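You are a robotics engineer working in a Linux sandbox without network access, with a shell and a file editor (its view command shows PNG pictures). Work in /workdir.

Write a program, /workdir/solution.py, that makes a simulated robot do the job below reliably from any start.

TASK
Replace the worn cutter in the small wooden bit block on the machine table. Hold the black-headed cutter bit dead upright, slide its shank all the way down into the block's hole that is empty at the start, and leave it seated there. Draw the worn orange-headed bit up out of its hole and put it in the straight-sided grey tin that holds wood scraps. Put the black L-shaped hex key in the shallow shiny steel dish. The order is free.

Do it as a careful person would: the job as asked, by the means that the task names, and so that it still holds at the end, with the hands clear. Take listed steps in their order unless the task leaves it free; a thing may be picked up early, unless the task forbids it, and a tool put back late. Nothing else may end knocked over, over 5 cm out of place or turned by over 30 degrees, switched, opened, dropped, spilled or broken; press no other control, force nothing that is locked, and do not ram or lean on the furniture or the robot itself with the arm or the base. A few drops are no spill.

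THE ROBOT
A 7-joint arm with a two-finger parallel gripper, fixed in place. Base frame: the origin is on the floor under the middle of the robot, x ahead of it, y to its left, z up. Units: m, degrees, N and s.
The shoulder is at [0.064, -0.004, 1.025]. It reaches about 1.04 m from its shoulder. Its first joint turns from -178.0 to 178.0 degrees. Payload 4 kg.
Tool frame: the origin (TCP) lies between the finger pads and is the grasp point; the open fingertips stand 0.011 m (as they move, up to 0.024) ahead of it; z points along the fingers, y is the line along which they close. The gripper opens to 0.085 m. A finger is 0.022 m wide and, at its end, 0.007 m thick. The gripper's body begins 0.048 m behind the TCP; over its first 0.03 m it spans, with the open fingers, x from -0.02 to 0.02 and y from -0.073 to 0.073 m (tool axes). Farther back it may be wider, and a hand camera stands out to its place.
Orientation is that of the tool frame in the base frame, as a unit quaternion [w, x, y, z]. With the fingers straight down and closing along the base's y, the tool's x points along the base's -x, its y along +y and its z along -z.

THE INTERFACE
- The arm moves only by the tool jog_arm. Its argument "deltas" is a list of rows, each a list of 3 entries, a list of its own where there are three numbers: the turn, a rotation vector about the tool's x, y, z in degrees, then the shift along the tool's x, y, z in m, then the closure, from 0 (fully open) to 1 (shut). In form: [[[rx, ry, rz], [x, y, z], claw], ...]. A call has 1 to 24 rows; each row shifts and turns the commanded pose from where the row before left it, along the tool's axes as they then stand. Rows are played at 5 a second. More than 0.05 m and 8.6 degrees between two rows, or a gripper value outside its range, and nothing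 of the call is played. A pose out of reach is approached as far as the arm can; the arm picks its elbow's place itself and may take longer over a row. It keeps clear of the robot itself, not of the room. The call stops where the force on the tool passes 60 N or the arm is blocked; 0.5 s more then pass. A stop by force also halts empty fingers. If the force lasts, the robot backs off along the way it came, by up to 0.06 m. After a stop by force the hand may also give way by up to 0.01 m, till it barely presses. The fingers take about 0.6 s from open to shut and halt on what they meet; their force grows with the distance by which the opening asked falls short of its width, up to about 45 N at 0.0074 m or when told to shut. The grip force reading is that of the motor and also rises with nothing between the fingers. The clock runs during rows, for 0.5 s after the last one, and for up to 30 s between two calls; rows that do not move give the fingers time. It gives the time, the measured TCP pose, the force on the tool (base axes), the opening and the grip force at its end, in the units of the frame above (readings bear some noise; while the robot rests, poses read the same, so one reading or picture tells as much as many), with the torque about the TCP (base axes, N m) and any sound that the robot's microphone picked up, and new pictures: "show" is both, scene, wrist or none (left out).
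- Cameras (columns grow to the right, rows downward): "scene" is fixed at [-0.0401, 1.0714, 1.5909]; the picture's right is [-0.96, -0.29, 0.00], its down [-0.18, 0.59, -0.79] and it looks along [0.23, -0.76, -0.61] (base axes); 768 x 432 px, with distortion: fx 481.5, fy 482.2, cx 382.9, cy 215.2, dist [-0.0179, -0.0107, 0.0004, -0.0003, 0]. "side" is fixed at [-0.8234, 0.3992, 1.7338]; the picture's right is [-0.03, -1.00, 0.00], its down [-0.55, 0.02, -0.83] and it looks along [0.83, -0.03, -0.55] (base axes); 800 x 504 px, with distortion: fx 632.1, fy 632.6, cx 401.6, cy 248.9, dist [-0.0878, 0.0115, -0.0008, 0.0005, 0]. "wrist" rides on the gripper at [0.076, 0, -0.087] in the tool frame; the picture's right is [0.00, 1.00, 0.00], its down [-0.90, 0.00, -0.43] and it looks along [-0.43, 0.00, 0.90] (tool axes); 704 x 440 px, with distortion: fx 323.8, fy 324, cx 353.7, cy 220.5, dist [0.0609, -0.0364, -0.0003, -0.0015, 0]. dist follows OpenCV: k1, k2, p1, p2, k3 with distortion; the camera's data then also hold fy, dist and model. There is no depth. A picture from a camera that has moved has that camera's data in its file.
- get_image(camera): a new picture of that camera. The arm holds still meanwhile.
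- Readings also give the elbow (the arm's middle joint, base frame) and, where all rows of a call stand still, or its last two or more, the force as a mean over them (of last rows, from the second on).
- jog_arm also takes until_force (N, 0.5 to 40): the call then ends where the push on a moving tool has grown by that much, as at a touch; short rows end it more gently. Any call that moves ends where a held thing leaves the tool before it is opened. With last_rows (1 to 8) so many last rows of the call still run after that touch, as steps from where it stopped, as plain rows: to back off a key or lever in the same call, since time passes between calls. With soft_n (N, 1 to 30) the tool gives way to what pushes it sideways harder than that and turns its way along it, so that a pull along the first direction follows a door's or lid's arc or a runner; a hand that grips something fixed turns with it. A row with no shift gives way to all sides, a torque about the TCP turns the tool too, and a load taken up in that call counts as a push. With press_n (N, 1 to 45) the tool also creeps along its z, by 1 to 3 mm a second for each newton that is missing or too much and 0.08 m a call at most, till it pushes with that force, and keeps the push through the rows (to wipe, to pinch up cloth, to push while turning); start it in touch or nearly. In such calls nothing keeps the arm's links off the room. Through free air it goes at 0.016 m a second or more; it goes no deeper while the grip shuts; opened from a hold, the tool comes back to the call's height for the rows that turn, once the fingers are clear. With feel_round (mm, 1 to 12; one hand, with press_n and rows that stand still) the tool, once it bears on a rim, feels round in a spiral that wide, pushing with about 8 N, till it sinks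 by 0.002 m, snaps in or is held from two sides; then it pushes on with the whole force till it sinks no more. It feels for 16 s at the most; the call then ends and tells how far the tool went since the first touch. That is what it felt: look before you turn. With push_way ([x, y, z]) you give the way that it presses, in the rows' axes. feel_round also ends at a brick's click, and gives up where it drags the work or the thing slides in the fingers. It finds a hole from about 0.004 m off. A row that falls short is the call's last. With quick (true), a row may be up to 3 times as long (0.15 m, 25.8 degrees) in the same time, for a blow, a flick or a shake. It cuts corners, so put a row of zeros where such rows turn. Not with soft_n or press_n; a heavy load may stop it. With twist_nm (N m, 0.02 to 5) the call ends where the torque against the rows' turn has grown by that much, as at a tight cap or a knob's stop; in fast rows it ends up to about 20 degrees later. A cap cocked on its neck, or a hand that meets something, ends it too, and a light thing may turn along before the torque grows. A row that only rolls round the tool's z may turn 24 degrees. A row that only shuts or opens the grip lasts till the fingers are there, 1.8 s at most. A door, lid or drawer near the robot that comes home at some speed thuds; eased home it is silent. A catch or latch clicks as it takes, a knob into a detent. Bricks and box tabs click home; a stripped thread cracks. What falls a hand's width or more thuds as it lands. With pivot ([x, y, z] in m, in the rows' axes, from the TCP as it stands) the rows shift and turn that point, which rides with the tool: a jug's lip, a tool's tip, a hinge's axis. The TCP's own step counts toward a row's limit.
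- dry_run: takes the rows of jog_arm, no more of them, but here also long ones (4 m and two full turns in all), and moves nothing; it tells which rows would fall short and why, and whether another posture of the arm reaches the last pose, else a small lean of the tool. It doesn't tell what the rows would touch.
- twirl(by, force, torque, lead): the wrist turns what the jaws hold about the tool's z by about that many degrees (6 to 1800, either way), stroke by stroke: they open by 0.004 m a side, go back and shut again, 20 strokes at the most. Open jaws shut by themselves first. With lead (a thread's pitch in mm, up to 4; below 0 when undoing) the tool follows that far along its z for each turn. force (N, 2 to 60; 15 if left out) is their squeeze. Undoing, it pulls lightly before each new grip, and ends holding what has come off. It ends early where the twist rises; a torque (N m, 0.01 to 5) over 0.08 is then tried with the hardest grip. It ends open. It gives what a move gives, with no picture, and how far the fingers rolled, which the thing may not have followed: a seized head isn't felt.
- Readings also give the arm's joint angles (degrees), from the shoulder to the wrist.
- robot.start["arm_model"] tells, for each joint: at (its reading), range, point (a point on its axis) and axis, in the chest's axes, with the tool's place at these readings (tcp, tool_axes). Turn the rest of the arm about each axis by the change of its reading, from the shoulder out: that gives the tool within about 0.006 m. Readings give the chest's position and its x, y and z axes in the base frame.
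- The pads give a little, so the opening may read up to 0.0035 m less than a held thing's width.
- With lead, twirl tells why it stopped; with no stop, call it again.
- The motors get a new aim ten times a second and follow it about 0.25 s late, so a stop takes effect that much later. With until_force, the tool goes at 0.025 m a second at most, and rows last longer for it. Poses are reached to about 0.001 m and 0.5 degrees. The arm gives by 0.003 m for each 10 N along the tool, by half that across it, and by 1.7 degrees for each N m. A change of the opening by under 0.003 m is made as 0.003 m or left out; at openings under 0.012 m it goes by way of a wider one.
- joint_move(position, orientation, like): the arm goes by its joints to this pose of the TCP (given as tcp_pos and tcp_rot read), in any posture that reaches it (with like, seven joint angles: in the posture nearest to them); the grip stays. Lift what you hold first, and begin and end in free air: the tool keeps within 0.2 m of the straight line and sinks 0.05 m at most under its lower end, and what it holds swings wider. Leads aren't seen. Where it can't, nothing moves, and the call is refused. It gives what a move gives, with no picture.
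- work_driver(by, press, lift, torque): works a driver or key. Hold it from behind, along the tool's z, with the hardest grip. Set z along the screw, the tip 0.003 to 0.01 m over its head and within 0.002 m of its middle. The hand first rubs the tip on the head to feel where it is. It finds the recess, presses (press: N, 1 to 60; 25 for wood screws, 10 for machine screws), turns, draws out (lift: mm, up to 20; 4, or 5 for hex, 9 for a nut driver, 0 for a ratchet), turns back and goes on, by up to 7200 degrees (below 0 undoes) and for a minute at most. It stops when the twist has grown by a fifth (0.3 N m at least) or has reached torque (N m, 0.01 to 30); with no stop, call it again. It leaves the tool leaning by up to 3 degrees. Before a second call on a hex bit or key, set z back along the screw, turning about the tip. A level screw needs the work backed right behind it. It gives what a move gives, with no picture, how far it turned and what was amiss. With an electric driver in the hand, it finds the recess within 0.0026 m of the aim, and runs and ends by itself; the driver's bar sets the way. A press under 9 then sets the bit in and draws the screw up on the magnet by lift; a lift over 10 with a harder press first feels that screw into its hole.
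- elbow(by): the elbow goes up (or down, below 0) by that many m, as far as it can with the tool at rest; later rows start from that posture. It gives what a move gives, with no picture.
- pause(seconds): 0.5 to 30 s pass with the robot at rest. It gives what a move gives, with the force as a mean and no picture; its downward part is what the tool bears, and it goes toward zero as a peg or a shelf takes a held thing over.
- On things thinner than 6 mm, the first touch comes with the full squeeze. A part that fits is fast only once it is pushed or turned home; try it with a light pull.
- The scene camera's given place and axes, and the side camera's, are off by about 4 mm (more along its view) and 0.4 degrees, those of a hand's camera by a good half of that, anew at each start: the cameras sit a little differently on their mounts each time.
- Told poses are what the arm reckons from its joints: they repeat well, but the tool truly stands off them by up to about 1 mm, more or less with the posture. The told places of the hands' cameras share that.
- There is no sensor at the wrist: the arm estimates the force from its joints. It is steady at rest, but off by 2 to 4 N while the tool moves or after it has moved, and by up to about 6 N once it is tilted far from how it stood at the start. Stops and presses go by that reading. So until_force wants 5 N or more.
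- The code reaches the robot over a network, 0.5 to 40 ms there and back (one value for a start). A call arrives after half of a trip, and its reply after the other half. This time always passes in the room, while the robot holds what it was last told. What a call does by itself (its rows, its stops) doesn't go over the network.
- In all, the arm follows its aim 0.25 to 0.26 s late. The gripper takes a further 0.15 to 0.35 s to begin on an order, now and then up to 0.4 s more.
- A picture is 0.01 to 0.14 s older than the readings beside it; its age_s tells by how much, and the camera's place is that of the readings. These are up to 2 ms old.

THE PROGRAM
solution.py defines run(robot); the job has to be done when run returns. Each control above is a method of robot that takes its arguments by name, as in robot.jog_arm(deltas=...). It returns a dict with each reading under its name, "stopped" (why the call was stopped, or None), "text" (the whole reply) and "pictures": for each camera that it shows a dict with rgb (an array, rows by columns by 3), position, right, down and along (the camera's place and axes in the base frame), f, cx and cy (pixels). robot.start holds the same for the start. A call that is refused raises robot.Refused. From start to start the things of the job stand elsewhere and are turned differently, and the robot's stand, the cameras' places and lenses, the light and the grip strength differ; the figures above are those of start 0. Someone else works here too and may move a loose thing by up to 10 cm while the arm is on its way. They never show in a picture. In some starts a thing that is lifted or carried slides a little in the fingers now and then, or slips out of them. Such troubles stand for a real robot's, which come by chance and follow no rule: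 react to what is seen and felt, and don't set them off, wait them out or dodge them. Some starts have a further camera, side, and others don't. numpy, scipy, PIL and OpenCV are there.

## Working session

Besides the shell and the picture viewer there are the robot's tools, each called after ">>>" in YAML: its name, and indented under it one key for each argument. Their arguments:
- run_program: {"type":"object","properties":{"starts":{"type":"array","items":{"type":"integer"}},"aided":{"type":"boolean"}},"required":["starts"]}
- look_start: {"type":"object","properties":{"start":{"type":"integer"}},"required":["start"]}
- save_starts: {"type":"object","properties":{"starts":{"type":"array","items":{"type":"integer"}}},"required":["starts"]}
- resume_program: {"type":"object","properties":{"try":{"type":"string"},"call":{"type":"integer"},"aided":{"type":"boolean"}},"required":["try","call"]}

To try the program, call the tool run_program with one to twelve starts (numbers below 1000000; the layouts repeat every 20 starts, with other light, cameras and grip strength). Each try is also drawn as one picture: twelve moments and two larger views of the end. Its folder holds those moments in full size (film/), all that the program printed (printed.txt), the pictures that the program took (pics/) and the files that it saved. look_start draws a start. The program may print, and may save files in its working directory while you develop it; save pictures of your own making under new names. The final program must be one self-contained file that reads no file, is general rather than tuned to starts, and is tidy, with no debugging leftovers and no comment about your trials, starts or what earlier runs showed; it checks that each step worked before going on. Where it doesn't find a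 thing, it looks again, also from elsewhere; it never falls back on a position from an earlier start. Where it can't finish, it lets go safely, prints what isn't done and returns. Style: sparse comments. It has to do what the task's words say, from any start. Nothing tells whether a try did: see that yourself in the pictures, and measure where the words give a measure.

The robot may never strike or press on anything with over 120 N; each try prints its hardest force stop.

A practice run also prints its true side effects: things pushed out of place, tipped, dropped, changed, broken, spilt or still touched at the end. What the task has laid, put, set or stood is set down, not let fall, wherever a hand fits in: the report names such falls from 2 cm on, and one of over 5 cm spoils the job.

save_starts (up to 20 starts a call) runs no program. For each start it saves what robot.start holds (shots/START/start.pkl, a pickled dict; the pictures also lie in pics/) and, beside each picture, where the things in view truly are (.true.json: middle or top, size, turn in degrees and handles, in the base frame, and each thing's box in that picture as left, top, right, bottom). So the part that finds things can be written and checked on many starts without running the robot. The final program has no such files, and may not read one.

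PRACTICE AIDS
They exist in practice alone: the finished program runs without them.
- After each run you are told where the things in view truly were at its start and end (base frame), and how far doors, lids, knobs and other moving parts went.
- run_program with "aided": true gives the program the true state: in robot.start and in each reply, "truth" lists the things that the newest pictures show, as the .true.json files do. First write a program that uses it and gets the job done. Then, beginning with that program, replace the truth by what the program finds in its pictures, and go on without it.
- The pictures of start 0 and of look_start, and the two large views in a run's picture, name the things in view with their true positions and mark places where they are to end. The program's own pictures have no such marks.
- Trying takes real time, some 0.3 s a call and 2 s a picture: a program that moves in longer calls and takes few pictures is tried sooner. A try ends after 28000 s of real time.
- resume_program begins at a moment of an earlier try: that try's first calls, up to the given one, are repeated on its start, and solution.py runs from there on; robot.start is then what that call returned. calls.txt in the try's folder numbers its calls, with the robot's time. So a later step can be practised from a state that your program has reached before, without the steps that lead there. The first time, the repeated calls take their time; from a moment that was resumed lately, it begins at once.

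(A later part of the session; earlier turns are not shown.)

```bash
cd /workdir/dev && ls -la && cat build.sh && cat job.py
```

```text
total 6592
drwxr-xr-x 2 agent agent   4096 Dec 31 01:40 .
drwxr-xr-x 7 agent agent   4096 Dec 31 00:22 ..
-rw-r--r-- 1 agent agent   5553 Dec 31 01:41 arm.py
-rwxr-xr-x 1 agent agent    240 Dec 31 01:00 build.sh
-rw-r--r-- 1 agent agent    470 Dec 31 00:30 data.py
-rw-r--r-- 1 agent agent    837 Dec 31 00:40 draw.py
-rw-r--r-- 1 agent agent    269 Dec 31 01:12 ed.py
-rw-r--r-- 1 agent agent    689 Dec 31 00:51 exp1.py
-rw-r--r-- 1 agent agent   1521 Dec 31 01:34 exp2.py
-rw-r--r-- 1 agent agent  63599 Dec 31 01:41 full.py
-rw-r--r-- 1 agent agent   2138 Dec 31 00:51 hooks.py
-rw-r--r-- 1 agent agent   1884 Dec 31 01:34 hooks2.py
-rw-r--r-- 1 agent agent    932 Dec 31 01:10 ik.py
-rw-r--r-- 1 agent agent  27135 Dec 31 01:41 job.py
-rw-r--r-- 1 agent agent   1885 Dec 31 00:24 lib0.py
-rw-r--r-- 1 agent agent   3338 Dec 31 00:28 lib1.py
-rw-r--r-- 1 agent agent  70330 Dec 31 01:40 m.jpg
-rw-r--r-- 1 agent agent    574 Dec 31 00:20 m.py
-rw-r--r-- 1 agent agent 159095 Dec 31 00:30 m2.jpg
-rw-r--r-- 1 agent agent    987 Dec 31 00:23 mont.py
-rw-r--r-- 1 agent agent 126135 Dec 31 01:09 rows.pkl
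-rw-r--r-- 1 agent agent 621693 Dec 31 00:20 scene_0.jpg
-rw-r--r-- 1 agent agent 652797 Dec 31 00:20 scene_12.jpg
-rw-r--r-- 1 agent agent 239241 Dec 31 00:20 scene_18.jpg
-rw-r--r-- 1 agent agent 730073 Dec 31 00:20 scene_6.jpg
-rwxr-xr-x 1 agent agent    173 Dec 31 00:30 showlog.sh
-rw-r--r-- 1 agent agent 662105 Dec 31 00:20 side_0.jpg
-rw-r--r-- 1 agent agent 648815 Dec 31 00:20 side_12.jpg
-rw-r--r-- 1 agent agent 251416 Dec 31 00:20 side_18.jpg
-rw-r--r-- 1 agent agent 657274 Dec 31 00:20 side_6.jpg
-rwxr-xr-x 1 agent agent    263 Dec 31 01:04 sl.sh
-rw-r--r-- 1 agent agent   1063 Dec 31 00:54 t1.py
-rw-r--r-- 1 agent agent    652 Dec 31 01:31 t10.py
-rw-r--r-- 1 agent agent   1024 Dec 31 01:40 t11.py
-rw-r--r-- 1 agent agent   1141 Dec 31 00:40 t2.py
-rw-r--r-- 1 agent agent   1592 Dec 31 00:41 t3.py
-rw-r--r-- 1 agent agent    534 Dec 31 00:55 t4.py
-rw-r--r-- 1 agent agent    687 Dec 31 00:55 t5.py
-rw-r--r-- 1 agent agent    783 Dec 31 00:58 t6.py
-rw-r--r-- 1 agent agent   2915 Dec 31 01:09 t7.py
-rw-r--r-- 1 agent agent   1161 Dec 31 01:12 t8.py
-rw-r--r-- 1 agent agent   1055 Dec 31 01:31 t9.py
-rw-r--r-- 1 agent agent    803 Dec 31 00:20 truth.py
-rw-r--r-- 1 agent agent  30911 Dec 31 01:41 vision.py
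-rw-r--r-- 1 agent agent 483737 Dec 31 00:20 wrist_0.jpg
-rw-r--r-- 1 agent agent 489698 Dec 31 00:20 wrist_12.jpg
-rw-r--r-- 1 agent agent 180104 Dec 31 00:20 wrist_18.jpg
-rw-r--r-- 1 agent agent 487947 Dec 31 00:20 wrist_6.jpg
#!/bin/bash
cd /workdir/dev
if [ "$1" = final ]; then cat vision.py arm.py job.py > ../solution.py; else cat vision.py arm.py job.py hooks.py hooks2.py $2 > ../solution.py; fi
cat vision.py arm.py job.py > full.py; python3 -c "import full"


# ---------------------------------------------------------------- grips

@dataclass
class Grip:
    place: np.ndarray
    angles: tuple
    opening: float
    width: float
    cost: float = 0.0


def key_grips(key):
    grips = []
    for along, across in ((0.036, 0), (0.024, 0), (0.05, 0), (0.065, 0), (0.08, 0), (0, 0.022)):
        place = key.point(along, across) + (tip_reach(0.02) - KEY_R) * UP
        grips += [Grip(place, (key.yaw + 90 * bool(across) + turn, 0, 0), 0.02, 2 * KEY_R, 8 * abs(along - 0.036))
                  for turn in (0, 180)]
    return grips


def bit_grips(bit, leans):
    """Ways to take a bit; an upright one is taken with one of these leans, the first if possible."""
    yaws = range(0, 360, 10)
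    if bit.tilt < 10:
        return [Grip(bit.head - 0.009 * pointing(yaw, lean), (yaw, lean, 0), 0.054, 2 * HEAD_R, 0.5 * rank)
                for rank, lean in enumerate(leans) for yaw in yaws]
    if bit.tilt > 170:
        return [Grip(bit.tip + 0.009 * UP, (yaw, 0, 0), 0.034, 2 * SHANK_R) for yaw in yaws]

    # Held by its rim with the camera away from the tip, a lying bit can be turned upright in the hand.
    heading, shank = bearing(bit.axis), bit.head + 0.03 * bit.axis
    grips = [Grip(bit.head + 0.011 * UP, (heading + turn, 0, 0), opening, 2 * HEAD_R, cost + narrow)
             for turn, cost in ((180, 0.0), (0, 1.0)) for opening, narrow in ((0.052, 0.0), (0.043, 0.15))]
    grips += [Grip(shank + 0.018 * UP, (heading + turn, 0, 0), 0.026, 2 * SHANK_R, 1.4) for turn in (0, 180)]
    return grips + [Grip(bit.head + 0.002 * bit.axis + 0.031 * UP, (heading + turn, 0, 0), 0.026, 0.008, 1.6)
                    for turn in (90, -90)]


def righting(axis):
    """The lean and roll that make this axis of the tool point straight down."""
    return float(np.degrees(np.arctan2(-axis[0], axis[2]))), float(np.degrees(np.arcsin(axis[1])))


# ---------------------------------------------------------------- the job

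class Job:
    def __init__(self, robot):
        self.arm = Arm(robot)
        self.things = {}
        self.doubts = []  # (name, place) where a close look didn't show that thing
        self.failed = []  # grips that didn't work
        self.load = None  # name of what the hand holds
        self.body = None  # its points, in tool axes
        self.bit = None  # a held bit's pose, in tool axes
        self.view = None

    # -------- finding

    def look(self):
        self.view = self.arm.look()
        if self.load:
            return self.view.without(self.arm.place + self.body @ self.arm.axes.T)
        return self.view

    def floor_at(self, point):
        """The height on which a bit stands here, and the height up to which it is hidden."""
        block = self.things.get(BLOCK)
        if block and block.covers(point):
            in_hole = min(apart(point, block.hole(end)) for end in (1, -1)) < 0.014
            return TABLE + BLOCK_H - HOLE_DEPTH * in_hole, TABLE + BLOCK_H
        dish = self.things.get(DISH)
        return TABLE + FLOOR * bool(dish and apart(point, dish.place) < DISH_R), TABLE - 0.005

    def find_bit(self, kind, views, middle, half):
        found = []
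        for search, least in ((upright_bits, 0.48), (fallen_bits, 0.45)):
            for bit in search(views, middle, half, kind, self.floor_at):
                bit.score -= 0.12 * sum(name == kind and apart(p, bit.head) < 0.015 for name, p in self.doubts)
                if bit.score > least:
                    found.append(bit)
            if best(found, 0.55):
                break
        return best(found, 0.0)

    def find(self, name, views, middle, half):
        if name == BLOCK:
            thing = find_block(views, middle, half + 0.06)
            if thing and not self.faces_its_way(thing, views):
                thing.yaw += 180
        elif name in (TIN, DISH):
            other = self.things.get(DISH if name == TIN else TIN)
            thing = find_round(views, middle, half, *((TIN_R, TIN_H) if name == TIN else (DISH_R, DISH_H)))
            if thing and other and apart(thing.place, other.place) < DISH_R:
                thing = None
        elif name == KEY:
            thing = find_key(views, middle, half)
            if thing and max(self.floor_at(thing.place)) > TABLE:
                thing = find_key(views, thing.place, 0.03, max(self.floor_at(thing.place))) or thing
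        else:
            thing = self.find_bit(name, views, middle, half)
        if thing:
            self.things[name] = thing
        return thing

    def faces_its_way(self, block, views):
        if BLOCK in self.things:
            return abs(wrap(block.yaw - self.things[BLOCK].yaw)) < 90

        def emptiness(end):
            head = grid(block.hole(end), 0.012, 0.002, block.place[2] + REACH - HOLE_DEPTH + HEAD_HALF)
            return match(views, lambda v: block.shape(v, (end,), 0))[0] - from_above(views, head, orangeness)[0].mean()
        return emptiness(1) > emptiness(-1)

    def survey(self, names, shift=0.0):
        """Looks over all that the arm can reach, along a near and a far arc."""
        near = [(0.42 + shift, 1.22, 12, a, a) for a in (-25, 0, 25, 48, 70)]
        far = [(0.50, 1.24 - shift, 34, a, 1.2 * a + 300 * shift) for a in (68, 42, 16, -10)]
        if azimuth(self.arm.place) > 30:
            near, far = near[::-1], far[::-1]
        views = []
        for radius, z, lean, side, yaw in near + far:
            try:
                self.travel(at(radius * flat(side), z), (yaw, lean, 0))
            except Trouble:
                continue
            views.append(self.look())
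        if views and not self.things and not self.arm.error.any():
            self.arm.error = camera_error(views)
            views = [View(v.picture, v.tcp, v.tool, v.width, self.arm.error) for v in views]
        return views and [name for name in names if self.find(name, views, (0.32, 0.2), 0.62)]

    def vantages(self, place):
        side = azimuth(place)
        for z, outward, aside in ((1.18, 0.02, 0), (1.2, 0.02, 0.08), (1.25, -0.04, 0), (1.2, 0.05, -0.08)):
            eye = at(SHOULDER, z) + (max(apart(place, SHOULDER), 0.32) + outward) * flat(side) + aside * flat(side + 90)
            poses = [(eye - attitude(side, lean) @ CAMERA, (side, lean, 0)) for lean in (12, 24, 36)]
            yield from [pose for pose in poses if reachable(*pose)][:1]

    def look_around(self, name):
        middle, views = self.things[name].place, []
        for pose in self.vantages(middle):
            with suppress(Trouble):
                self.travel(*pose)
            views = views[-1:] + [self.look()]
            thing = self.find(name, views, middle, 0.17)
            # A fallen bit has no clear mark: it has to show from two sides.
            if thing and (len(views) > 1 or name not in (BLACK, ORANGE) or thing.tilt < 10):
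                return thing
        self.doubts.append((name, middle))
        return None

    def locate(self, name):
        """Finds a thing from close by, looking from elsewhere and then everywhere if it isn't there."""
        for shift in (None, 0.0, 0.04):
            if name in self.things if shift is None else self.survey([name], shift):
                before, thing = self.things[name], self.look_around(name)
                if thing and name in (TIN, DISH, BLOCK) and apart(thing.place, before.place) > 0.03:
                    thing = self.look_around(name)
                if thing:
                    return thing
        raise Trouble(f"the {name} is nowhere to be seen")

    # -------- room

    def ground(self, points, margin, skip=None):
        heights = [thing.height(points, margin) for name, thing in self.things.items() if name not in (skip, self.load)]
        return np.max([np.zeros(len(points)), *heights], 0)

    def lowest(self, place, angles, points, margin, skip=None):
        """How low the TCP may be here before these points of the tool come near a thing."""
        spots = at(place, 0) + points @ attitude(*angles).T
        return (self.ground(spots, margin, skip) - spots[:, 2]).max()

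    def crowding(self, place, angles, opening, skip=None):
        hand = hand_points(opening)
        for cost, margin in ((0.0, 0.025), (0.1, 0.012), (0.3, 0.006), (0.7, 0.002)):
            if self.lowest(place, angles, hand, margin, skip) < place[2] - 0.002:
                return cost
        return 3.0

    def effort(self, place, angles):
        twist = wrap(angles[0] - azimuth(place))
        side, elbow, _ = posture(place, angles)
        bend = abs(elbow - 112) / 100 + max(side - 60, 0) / 100 if angles[1] > STEEP else abs(twist) / 1500
        return bend + abs(twist - self.arm.twist) / 2000

    def poses(self, anchor, target, lean, roll=0.0):
        """Poses within reach that bring this point of the tool to the target."""
        for yaw in range(0, 360, 5):
            angles = (yaw, lean, roll)
            place = target - attitude(*angles) @ anchor
            if reachable(place, angles) and reachable(place + 0.07 * UP, angles):
                yield place, angles

    # -------- moving

    def withdraw(self):
        arm = self.arm
        top, perch = ladder(arm.place, arm.angles)
        arm.rise(top[2])
        if arm.angles[1] > STEEP:
            arm.go(arm.place, (arm.angles[0], 0, 0))
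            arm.rise(HOVER)
        elif perch[2] > arm.place[2] + 0.01:
            arm.go(perch)

    def travel(self, place, angles):
        self.withdraw()
        self.arm.swing(place, angles)

    def carry(self, place, angles):
        """Takes the load there, no higher than the things on the way demand."""
        arm = self.arm
        way = np.linspace(arm.place, place, 20)
        level = (angles[0], 0, 0) if max(angles[1], arm.angles[1]) > STEEP else angles
        hang = max(-(self.body @ attitude(*a)[2]).min() for a in (arm.angles, level, angles))
        z = max(self.ground(way, 0.07).max() + 0.014, TABLE + 0.03) + hang
        arm.rise(z, step=0.015)
        if arm.angles[1] > STEEP:
            arm.go(arm.place, (arm.angles[0], 0, 0))
        arm.go(at(place, max(z, place[2])), level, step=0.03)
        if angles[1] > STEEP or z > place[2]:
            arm.go(place, angles)

    # -------- taking and leaving

    def grips(self, name, thing, leans):
        return key_grips(thing) if name == KEY else bit_grips(thing, leans)

    def choose(self, name, grips):
        def cost(i):
            g = grips[i]
            tried = sum(norm(g.place - f.place) < 0.008 and abs(wrap(g.angles[0] - f.angles[0])) < 35
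                        for f in self.failed)
            return g.cost + self.effort(g.place, g.angles) + self.crowding(g.place, g.angles, g.opening, name) + tried
        options = [i for i, g in enumerate(grips)
                   if reachable(g.place, g.angles) and reachable(g.place + 0.05 * UP, g.angles)]
        if not options or cost(min(options, key=cost)) > 5:
            raise Trouble(f"the hand can't get at the {name}")
        return min(options, key=cost)

    def confirm(self, name, thing):
        """The thing's pose in a new picture, if it still lies there."""
        view = self.look()
        if name == KEY:
            shift = offsets(0.005)[match([view], thing.shape, offsets(0.005)).argmax()]
            now = fit_key([view], Key(thing.corner + shift, thing.yaw, thing.hand))
        elif thing.tilt < 10:
            now = fit_upright([view], name, slide([view], None, thing, offsets(0.005), thing.head[2] - 0.006))
        else:
            now = fit_bit([view], name, slide([view], name, thing, offsets(0.005)), thing.leeway)
        if now.score < 0.4:
            self.doubts.append((name, thing.place))
            raise Trouble(f"the {name} isn't where it was")
        self.things[name] = now
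        return now

    def pick(self, name, leans=(0, 7, 20)):
        arm = self.arm
        thing = self.locate(name)
        grips = self.grips(name, thing, leans)
        choice = self.choose(name, grips)
        grip = grips[choice]
        above = max(self.lowest(grip.place, grip.angles, hand_points(w), 0.015) + 0.012 for w in (SPAN, grip.opening))
< truncated 29 characters >, max(above, grip.place[2] + 0.035))
        top, perch = ladder(above, grip.angles)
        arm.grip(SPAN)
        self.travel(perch, grip.angles)
        if apart(top, perch) > 0.005:
            arm.go(top, grip.angles)
        arm.go(above, grip.angles)

        thing = self.confirm(name, thing)
        grip = self.grips(name, thing, leans)[choice]
        self.failed.append(grip)
        arm.grip(grip.opening)
        arm.go(at(grip.place, above[2]), grip.angles, within=0.001)
        if arm.feel(grip.place + 0.008 * UP, step=0.004) or name != KEY and arm.feel(grip.place):
            raise Trouble(f"the fingers met something above the {name}")
        if name == KEY:
            arm.feel(grip.place - 0.005 * UP)
            if arm.place[2] > grip.place[2] + 0.004:
                raise Trouble("the fingers didn't get down beside the hex key")
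            arm.play([[[0, 0, 0], [0, 0, 0.001], arm.claw]])
        arm.grip(0)
        if not (arm.holds() and abs(arm.width - grip.width) < 0.004):
            arm.grip(grip.opening)
            raise Trouble(f"the fingers missed the {name}")
        self.failed.pop()
        self.load, self.body = name, (thing.body() - arm.place) @ arm.axes
        if name != KEY:
            self.take_note(thing)
        arm.rise(arm.place[2] + (0.03 if self.floor_at(thing.place)[1] > TABLE else 0.012), step=0.006)
        self.check_hold()

    def take_note(self, bit):
        arm = self.arm
        self.bit = Bit((bit.head - arm.place) @ arm.axes, bit.axis @ arm.axes)
        self.body = self.bit.body()

    def check_hold(self):
        if not self.arm.holds():
            raise Trouble(f"the {self.load} slipped out of the fingers")

    def measure_bit(self):
        """The held bit's pose in the newest picture."""
        arm = self.arm
        self.check_hold()
        bit = held_bit(self.view, self.load, Bit(arm.place + arm.axes @ self.bit.head, arm.axes @ self.bit.axis),
                       arm.axes)
        if not bit:
            raise Trouble(f"the {self.load} can't be made out between the fingers")
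        self.take_note(bit)
        return bit

    def release(self):
        """Opens the fingers, and notes where the load was left."""
        arm = self.arm
        middle = arm.place + arm.axes @ self.body.mean(0)
        if self.load == KEY:
            key = self.things[KEY]
            self.things[KEY] = Key(key.corner + at(middle - key.place, 0), key.yaw, key.hand)
        else:
            self.things[self.load] = Bit(arm.place + arm.axes @ self.bit.head, arm.axes @ self.bit.axis)
        self.load = None
        arm.grip(arm.width + 0.011)

    def set_down(self, rest, deepest):
        """Lowers the load till it bears on something, and leaves it there."""
        arm = self.arm
        for z, step in ((rest + 0.016, 0.005), (deepest, 0.002)):
            if arm.feel(at(arm.place, max(z, deepest)), step):
                if arm.place[2] > max(rest + 0.018, deepest + 0.008):
                    raise Trouble(f"the {self.load} met something on its way down")
                arm.play([[[0, 0, 0], (0.0007 * arm.axes[2]).tolist(), arm.claw]])
                break
        self.check_hold()
        self.release()
        arm.rise(arm.place[2] + 0.03, step=0.01)

    def put_aside(self):
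        """Sets the load down on a free part of the table, in a way that it can be taken from anew."""
        arm, middle = self.arm, self.body.mean(0)
        lean = 0.0 if self.load == KEY else righting(self.bit.axis)[0]
        lean = 66.0 if abs(lean) > 150 else lean if -30 < lean < STEEP else 0.0
        ends = [self.things[name].place for name in (BLOCK, DISH) if name in self.things] or [arm.place]
        spots = np.linspace(ends[0], ends[-1], 17)
        tight = sum(self.ground(spots, margin) > 0 for margin in (0.02, 0.035, 0.05, 0.065, 0.08))
        spot = spots[np.argmin(tight + 3 * apart(spots, arm.place))]
        hang = -(self.body @ attitude(0, lean)[2]).min()

        def cost(pose):
            place, angles = at(pose[0], TABLE + hang), pose[1]
            awkward = self.load != KEY and abs(wrap(bearing(attitude(*angles) @ self.bit.axis) - azimuth(spot))) < 50
            return self.effort(place, angles) + self.crowding(place, angles, arm.width + 0.011) + awkward
        poses = list(self.poses(middle, at(spot, TABLE + 0.02), lean))
        place, angles = min(poses, key=cost, default=(arm.place, arm.angles))
        above = self.lowest(place, angles, hand_points(arm.width), 0.02) + 0.02
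        self.carry(at(place, max(above, TABLE + hang + 0.05)), angles)
        self.set_down(TABLE + hang, TABLE + hang - 0.015)

    def recover(self):
        arm = self.arm
        try:
            if self.load and arm.holds():
                self.put_aside()
        except Trouble:
            if arm.holds():
                arm.feel(at(arm.place, TABLE), step=0.003)
        if self.load:
            self.release()
        self.withdraw()

    # -------- tin and dish

    def plan_into(self, vessel):
        """The pose that sets the load deepest into the vessel, the height where it will rest, and the hand's limit."""
        hand, plans = hand_points(self.arm.width + 0.011), []
        hand = hand[hand[:, 2] > -0.15]
        slants = [(0, 0), (12, 0)]
        if self.load != KEY:
            upright = np.clip(righting(self.bit.axis)[0], 0, 36)
            slants = [(upright + more, roll) for more in (0, -12, 12) for roll in (0, -12, 12)] + [(0, 0), (24, 0)]
        shifts = [np.zeros(3)] + [r * flat(a) for r in (0.007, 0.014) for a in range(0, 360, 45)]
        for (rank, slant), yaw in product(enumerate(slants), range(0, 360, 15)):
            angles = (yaw, *slant)
            if slant[0] > STEEP or not reachable(vessel.place + 0.07 * UP, angles):
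                continue
            axes = attitude(*angles)
            body, fingers = self.body @ axes.T, hand @ axes.T
            centre = at(cv2.minEnclosingCircle(body[:, :2].astype(np.float32))[0], 0)
            for shift in shifts:
                place = at(vessel.place + shift - centre, 0)
                gaps = apart((shift - centre + body)[:, None], vessel.scraps).min(1, initial=1.0)
                floor = np.maximum(vessel.height(place + body, 0.004), (gaps < 0.003) * (TABLE + SCRAP_TOP))
                rest = (floor - body[:, 2]).max()
                limit = (vessel.height(place + fingers, 0.004) - fingers[:, 2]).max()
                bottom = max(rest, limit) + body[:, 2].min() + 3 * max(limit - rest, 0)
                cost = 50 * bottom + 8 * norm(shift) + 0.1 * bool(rank) + self.effort(vessel.place, angles)
                plans.append((cost + 2 * (self.load == KEY) * rank, place, angles, rest, limit))
        for _, place, angles, rest, limit in sorted(plans, key=lambda plan: plan[0]):
            if reachable(at(place, rest), angles) and reachable(at(place, vessel.place[2] + 0.085), angles):
                return place, angles, rest, limit
        raise Trouble(f"the {self.load} can't be taken that far")

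    def stow(self, name):
        for _ in range(4):
            before = self.things[name]
            place, angles, rest, limit = self.plan_into(before)
            hang = -(self.body @ attitude(*angles)[2]).min()
            self.carry(at(place, max(before.place[2] + hang, limit) + 0.013), angles)
            now = self.find(name, [self.look()], before.place, 0.13) or self.locate(name)
            now.scraps = before.scraps
            if apart(now.place, before.place) < 0.012 and apart(self.arm.place, place) < 0.01:
                self.arm.go(at(place + now.place - before.place, self.arm.place[2]), angles, within=0.001)
                return self.set_down(rest, max(rest - 0.008, limit - 0.003))
        raise Trouble(f"the {name} doesn't stay in view")

    def worn_bit_done(self):
        tin = self.locate(TIN)
        floor = grid(tin.place, 0.04, 0.002, TABLE + SCRAP_TOP)
        tin.scraps = (floor - tin.place)[from_above([self.view], floor, woodiness)[0] > 0.3]
        inside = grid(tin.place, TIN_R, 0.002, TABLE + 0.045)
        orange = from_above([self.view], inside, orangeness)[0] * (apart(inside, tin.place) < TIN_R)
        return (orange > 0.5).sum() > 12

    def stow_worn_bit(self):
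        tin = self.things[TIN].place
        leans = [lean for lean in (0, 12, 24, 36) if reachable(tin + 0.085 * UP, (azimuth(tin), lean, 0))]
        self.pick(ORANGE, leans[:1] + [0, 12, 24])
        self.stow(TIN)

    def key_done(self):
        dish = self.locate(DISH)
        key = find_key([self.view], dish.place, 0.05, TABLE + FLOOR + 0.001)
        return bool(key) and apart(key.place, dish.place) < 0.03

    def stow_key(self):
        self.pick(KEY)
        self.stow(DISH)

    # -------- the new bit

    def new_bit_done(self):
        block = self.locate(BLOCK)
        seated = Bit(block.hole(1) + (REACH - HOLE_DEPTH) * UP, -UP)
        bit = slide([self.view], None, seated, offsets(0.003), seated.head[2] - 0.006)
        bit = fit_upright([self.view], BLACK, bit, (0.003, 0.003, 0.006))
        return bit.score > 0.45 and bit.head[2] < seated.head[2] + 0.008

    def insertable(self):
        lean, roll = righting(self.bit.axis)
        return (-25 < lean < 9 or 68 < lean < 84) and abs(roll) < 10  # in between, the head hides the tip

    def approach(self):
        """Brings the bit, upright, to where the whole block is in view."""
        lean, roll = righting(self.bit.axis)
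        hole, width = self.things[BLOCK].hole(1), self.arm.width + 0.011
        back = 0.12 if lean > STEEP else 0.02
        poses = [(place, angles) for place, angles in self.poses(self.bit.tip, hole - HOLE_DEPTH * UP, lean, roll)
                 if reachable(place - back * flat(angles[0]), angles)]
        if not poses:
            raise Trouble("the hole is out of reach")
        place, angles = min(poses, key=lambda pose: self.effort(*pose) + self.crowding(*pose, width))
        place = place - back * flat(angles[0]) + (HOLE_DEPTH + 0.018) * UP
        clear = self.lowest(place, angles, np.vstack([self.body, hand_points(width)]), 0.015) + 0.012
        self.carry(at(place, max(place[2], clear)), angles)

    def sight_hole(self, overview):
        """Touches the block beside the hole, which fixes the tip's height, then sees tip and hole in one picture."""
        arm, block = self.arm, self.things[BLOCK]
        angles = (arm.angles[0], *righting(self.bit.axis))
        axes = attitude(*angles)
        place = block.hole(1) + 0.0135 * unit(at(axes @ (self.bit.tip - CAMERA), 0)) - axes @ self.bit.tip
        if not reachable(place, angles):
            return None
        arm.go(place + 0.016 * UP, angles, step=0.02)
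        if not arm.feel(place - 0.016 * UP) or abs(arm.place[2] - place[2]) > 0.011:
            return None
        touch = arm.place[2]
        arm.rise(touch + 0.005)
        view = self.look()
        block = fit_block([overview, view], block, holes=(1,))
        bit = self.measure_bit()
        tip = view.along_ray(bit.tip, block.place[2] + arm.place[2] - touch)
        bit = Bit(view.along_ray(bit.head, tip[2] - REACH * bit.axis[2]), bit.axis)
        bit = fit_bit([view], BLACK, Bit(bit.head, unit(tip - bit.head)), [0.002, 0.002, 0.0001, 3, 3], spans=FINE)
        if bit.score < 0.35 or bit.tilt > 6:
            return None
        self.take_note(bit)
        return fit_hole(view, block)

    def aim(self):
        """Holds the bit upright next to the hole, and gives the hole's middle."""
        for _ in range(4):
            self.approach()
            before, overview = self.things[BLOCK], self.look()
            self.measure_bit()
            if not self.insertable():
                raise Trouble("the black bit sits askew in the fingers")
            block = self.find(BLOCK, [overview], before.place, 0.1)
            if not block:
                self.locate(BLOCK)
            elif apart(block.place, before.place) < 0.03:
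                hole = self.sight_hole(overview)
                if hole is not None:
                    return hole
        raise Trouble("the black bit can't be lined up with the hole")

    def push_in(self, hole):
        """Lowers the tip into the hole; tells whether it went down to the bottom."""
        arm = self.arm
        angles = (arm.angles[0], *righting(self.bit.axis))
        arm.go(hole + 0.009 * UP - attitude(*angles) @ self.bit.tip, angles, step=0.01)
        for gap in (0.0055, 0.002, -0.008):  # each step takes out most of what the one before left over
            entry = hole - arm.axes @ self.bit.tip
            if arm.feel(at(0.7 * entry + 0.3 * arm.place, entry[2] + gap), step=0.0015):
                break
        if arm.place[2] > entry[2] - 0.003:
            return False
        for force in (6.0, 10.0, 14.0):
            arm.feel(at(arm.place, entry[2] - HOLE_DEPTH - 0.006), force=force)
            if arm.place[2] < entry[2] - HOLE_DEPTH + 0.002:
                return True
        return False

    def seat_new_bit(self):
        arm = self.arm
        self.pick(BLACK)
        if not self.insertable():
            return self.put_aside()
        for ahead, aside in ((0, 0), (0, 0), (1, 0), (-1, 0), (0, 1), (0, -1)):
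            hole = self.aim()
            above = arm.place[2] + 0.01
            if self.push_in(hole + 0.0008 * (ahead * flat(arm.angles[0]) + aside * flat(arm.angles[0] + 90))):
                self.check_hold()
                self.release()
                return arm.rise(above, step=0.01)
            arm.rise(above, step=0.006)
        raise Trouble("the black bit doesn't go into the hole")


def run(robot):
    job = Job(robot)
    tasks = [("the worn bit isn't in the tin", job.worn_bit_done, job.stow_worn_bit),
             ("the new bit isn't seated", job.new_bit_done, job.seat_new_bit),
             ("the hex key isn't in the dish", job.key_done, job.stow_key)]
    job.survey([BLOCK, DISH, TIN, KEY, ORANGE, BLACK])
    undone = {}
    for tries in (8, 6, 4, 0):
        undone, acted = {}, False
        for complaint, done, work in tasks:
            undone[complaint] = "it wasn't seen there"
            for attempt in range(tries + 1):
                try:
                    if done():
                        del undone[complaint]
                        break
                    if attempt < tries:
                        acted = True
                        work()
                except Trouble as trouble:
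                    undone[complaint] = str(trouble)
                    with suppress(Trouble):
                        job.recover()
        if not acted and not undone:
            break
    with suppress(Trouble):
        job.withdraw()
    for complaint, reason in undone.items():
        print(f"Not done: {complaint} ({reason}).")
    if not undone:
        print("Done: the new bit is seated, the worn bit is in the tin and the hex key is in the dish.")
```

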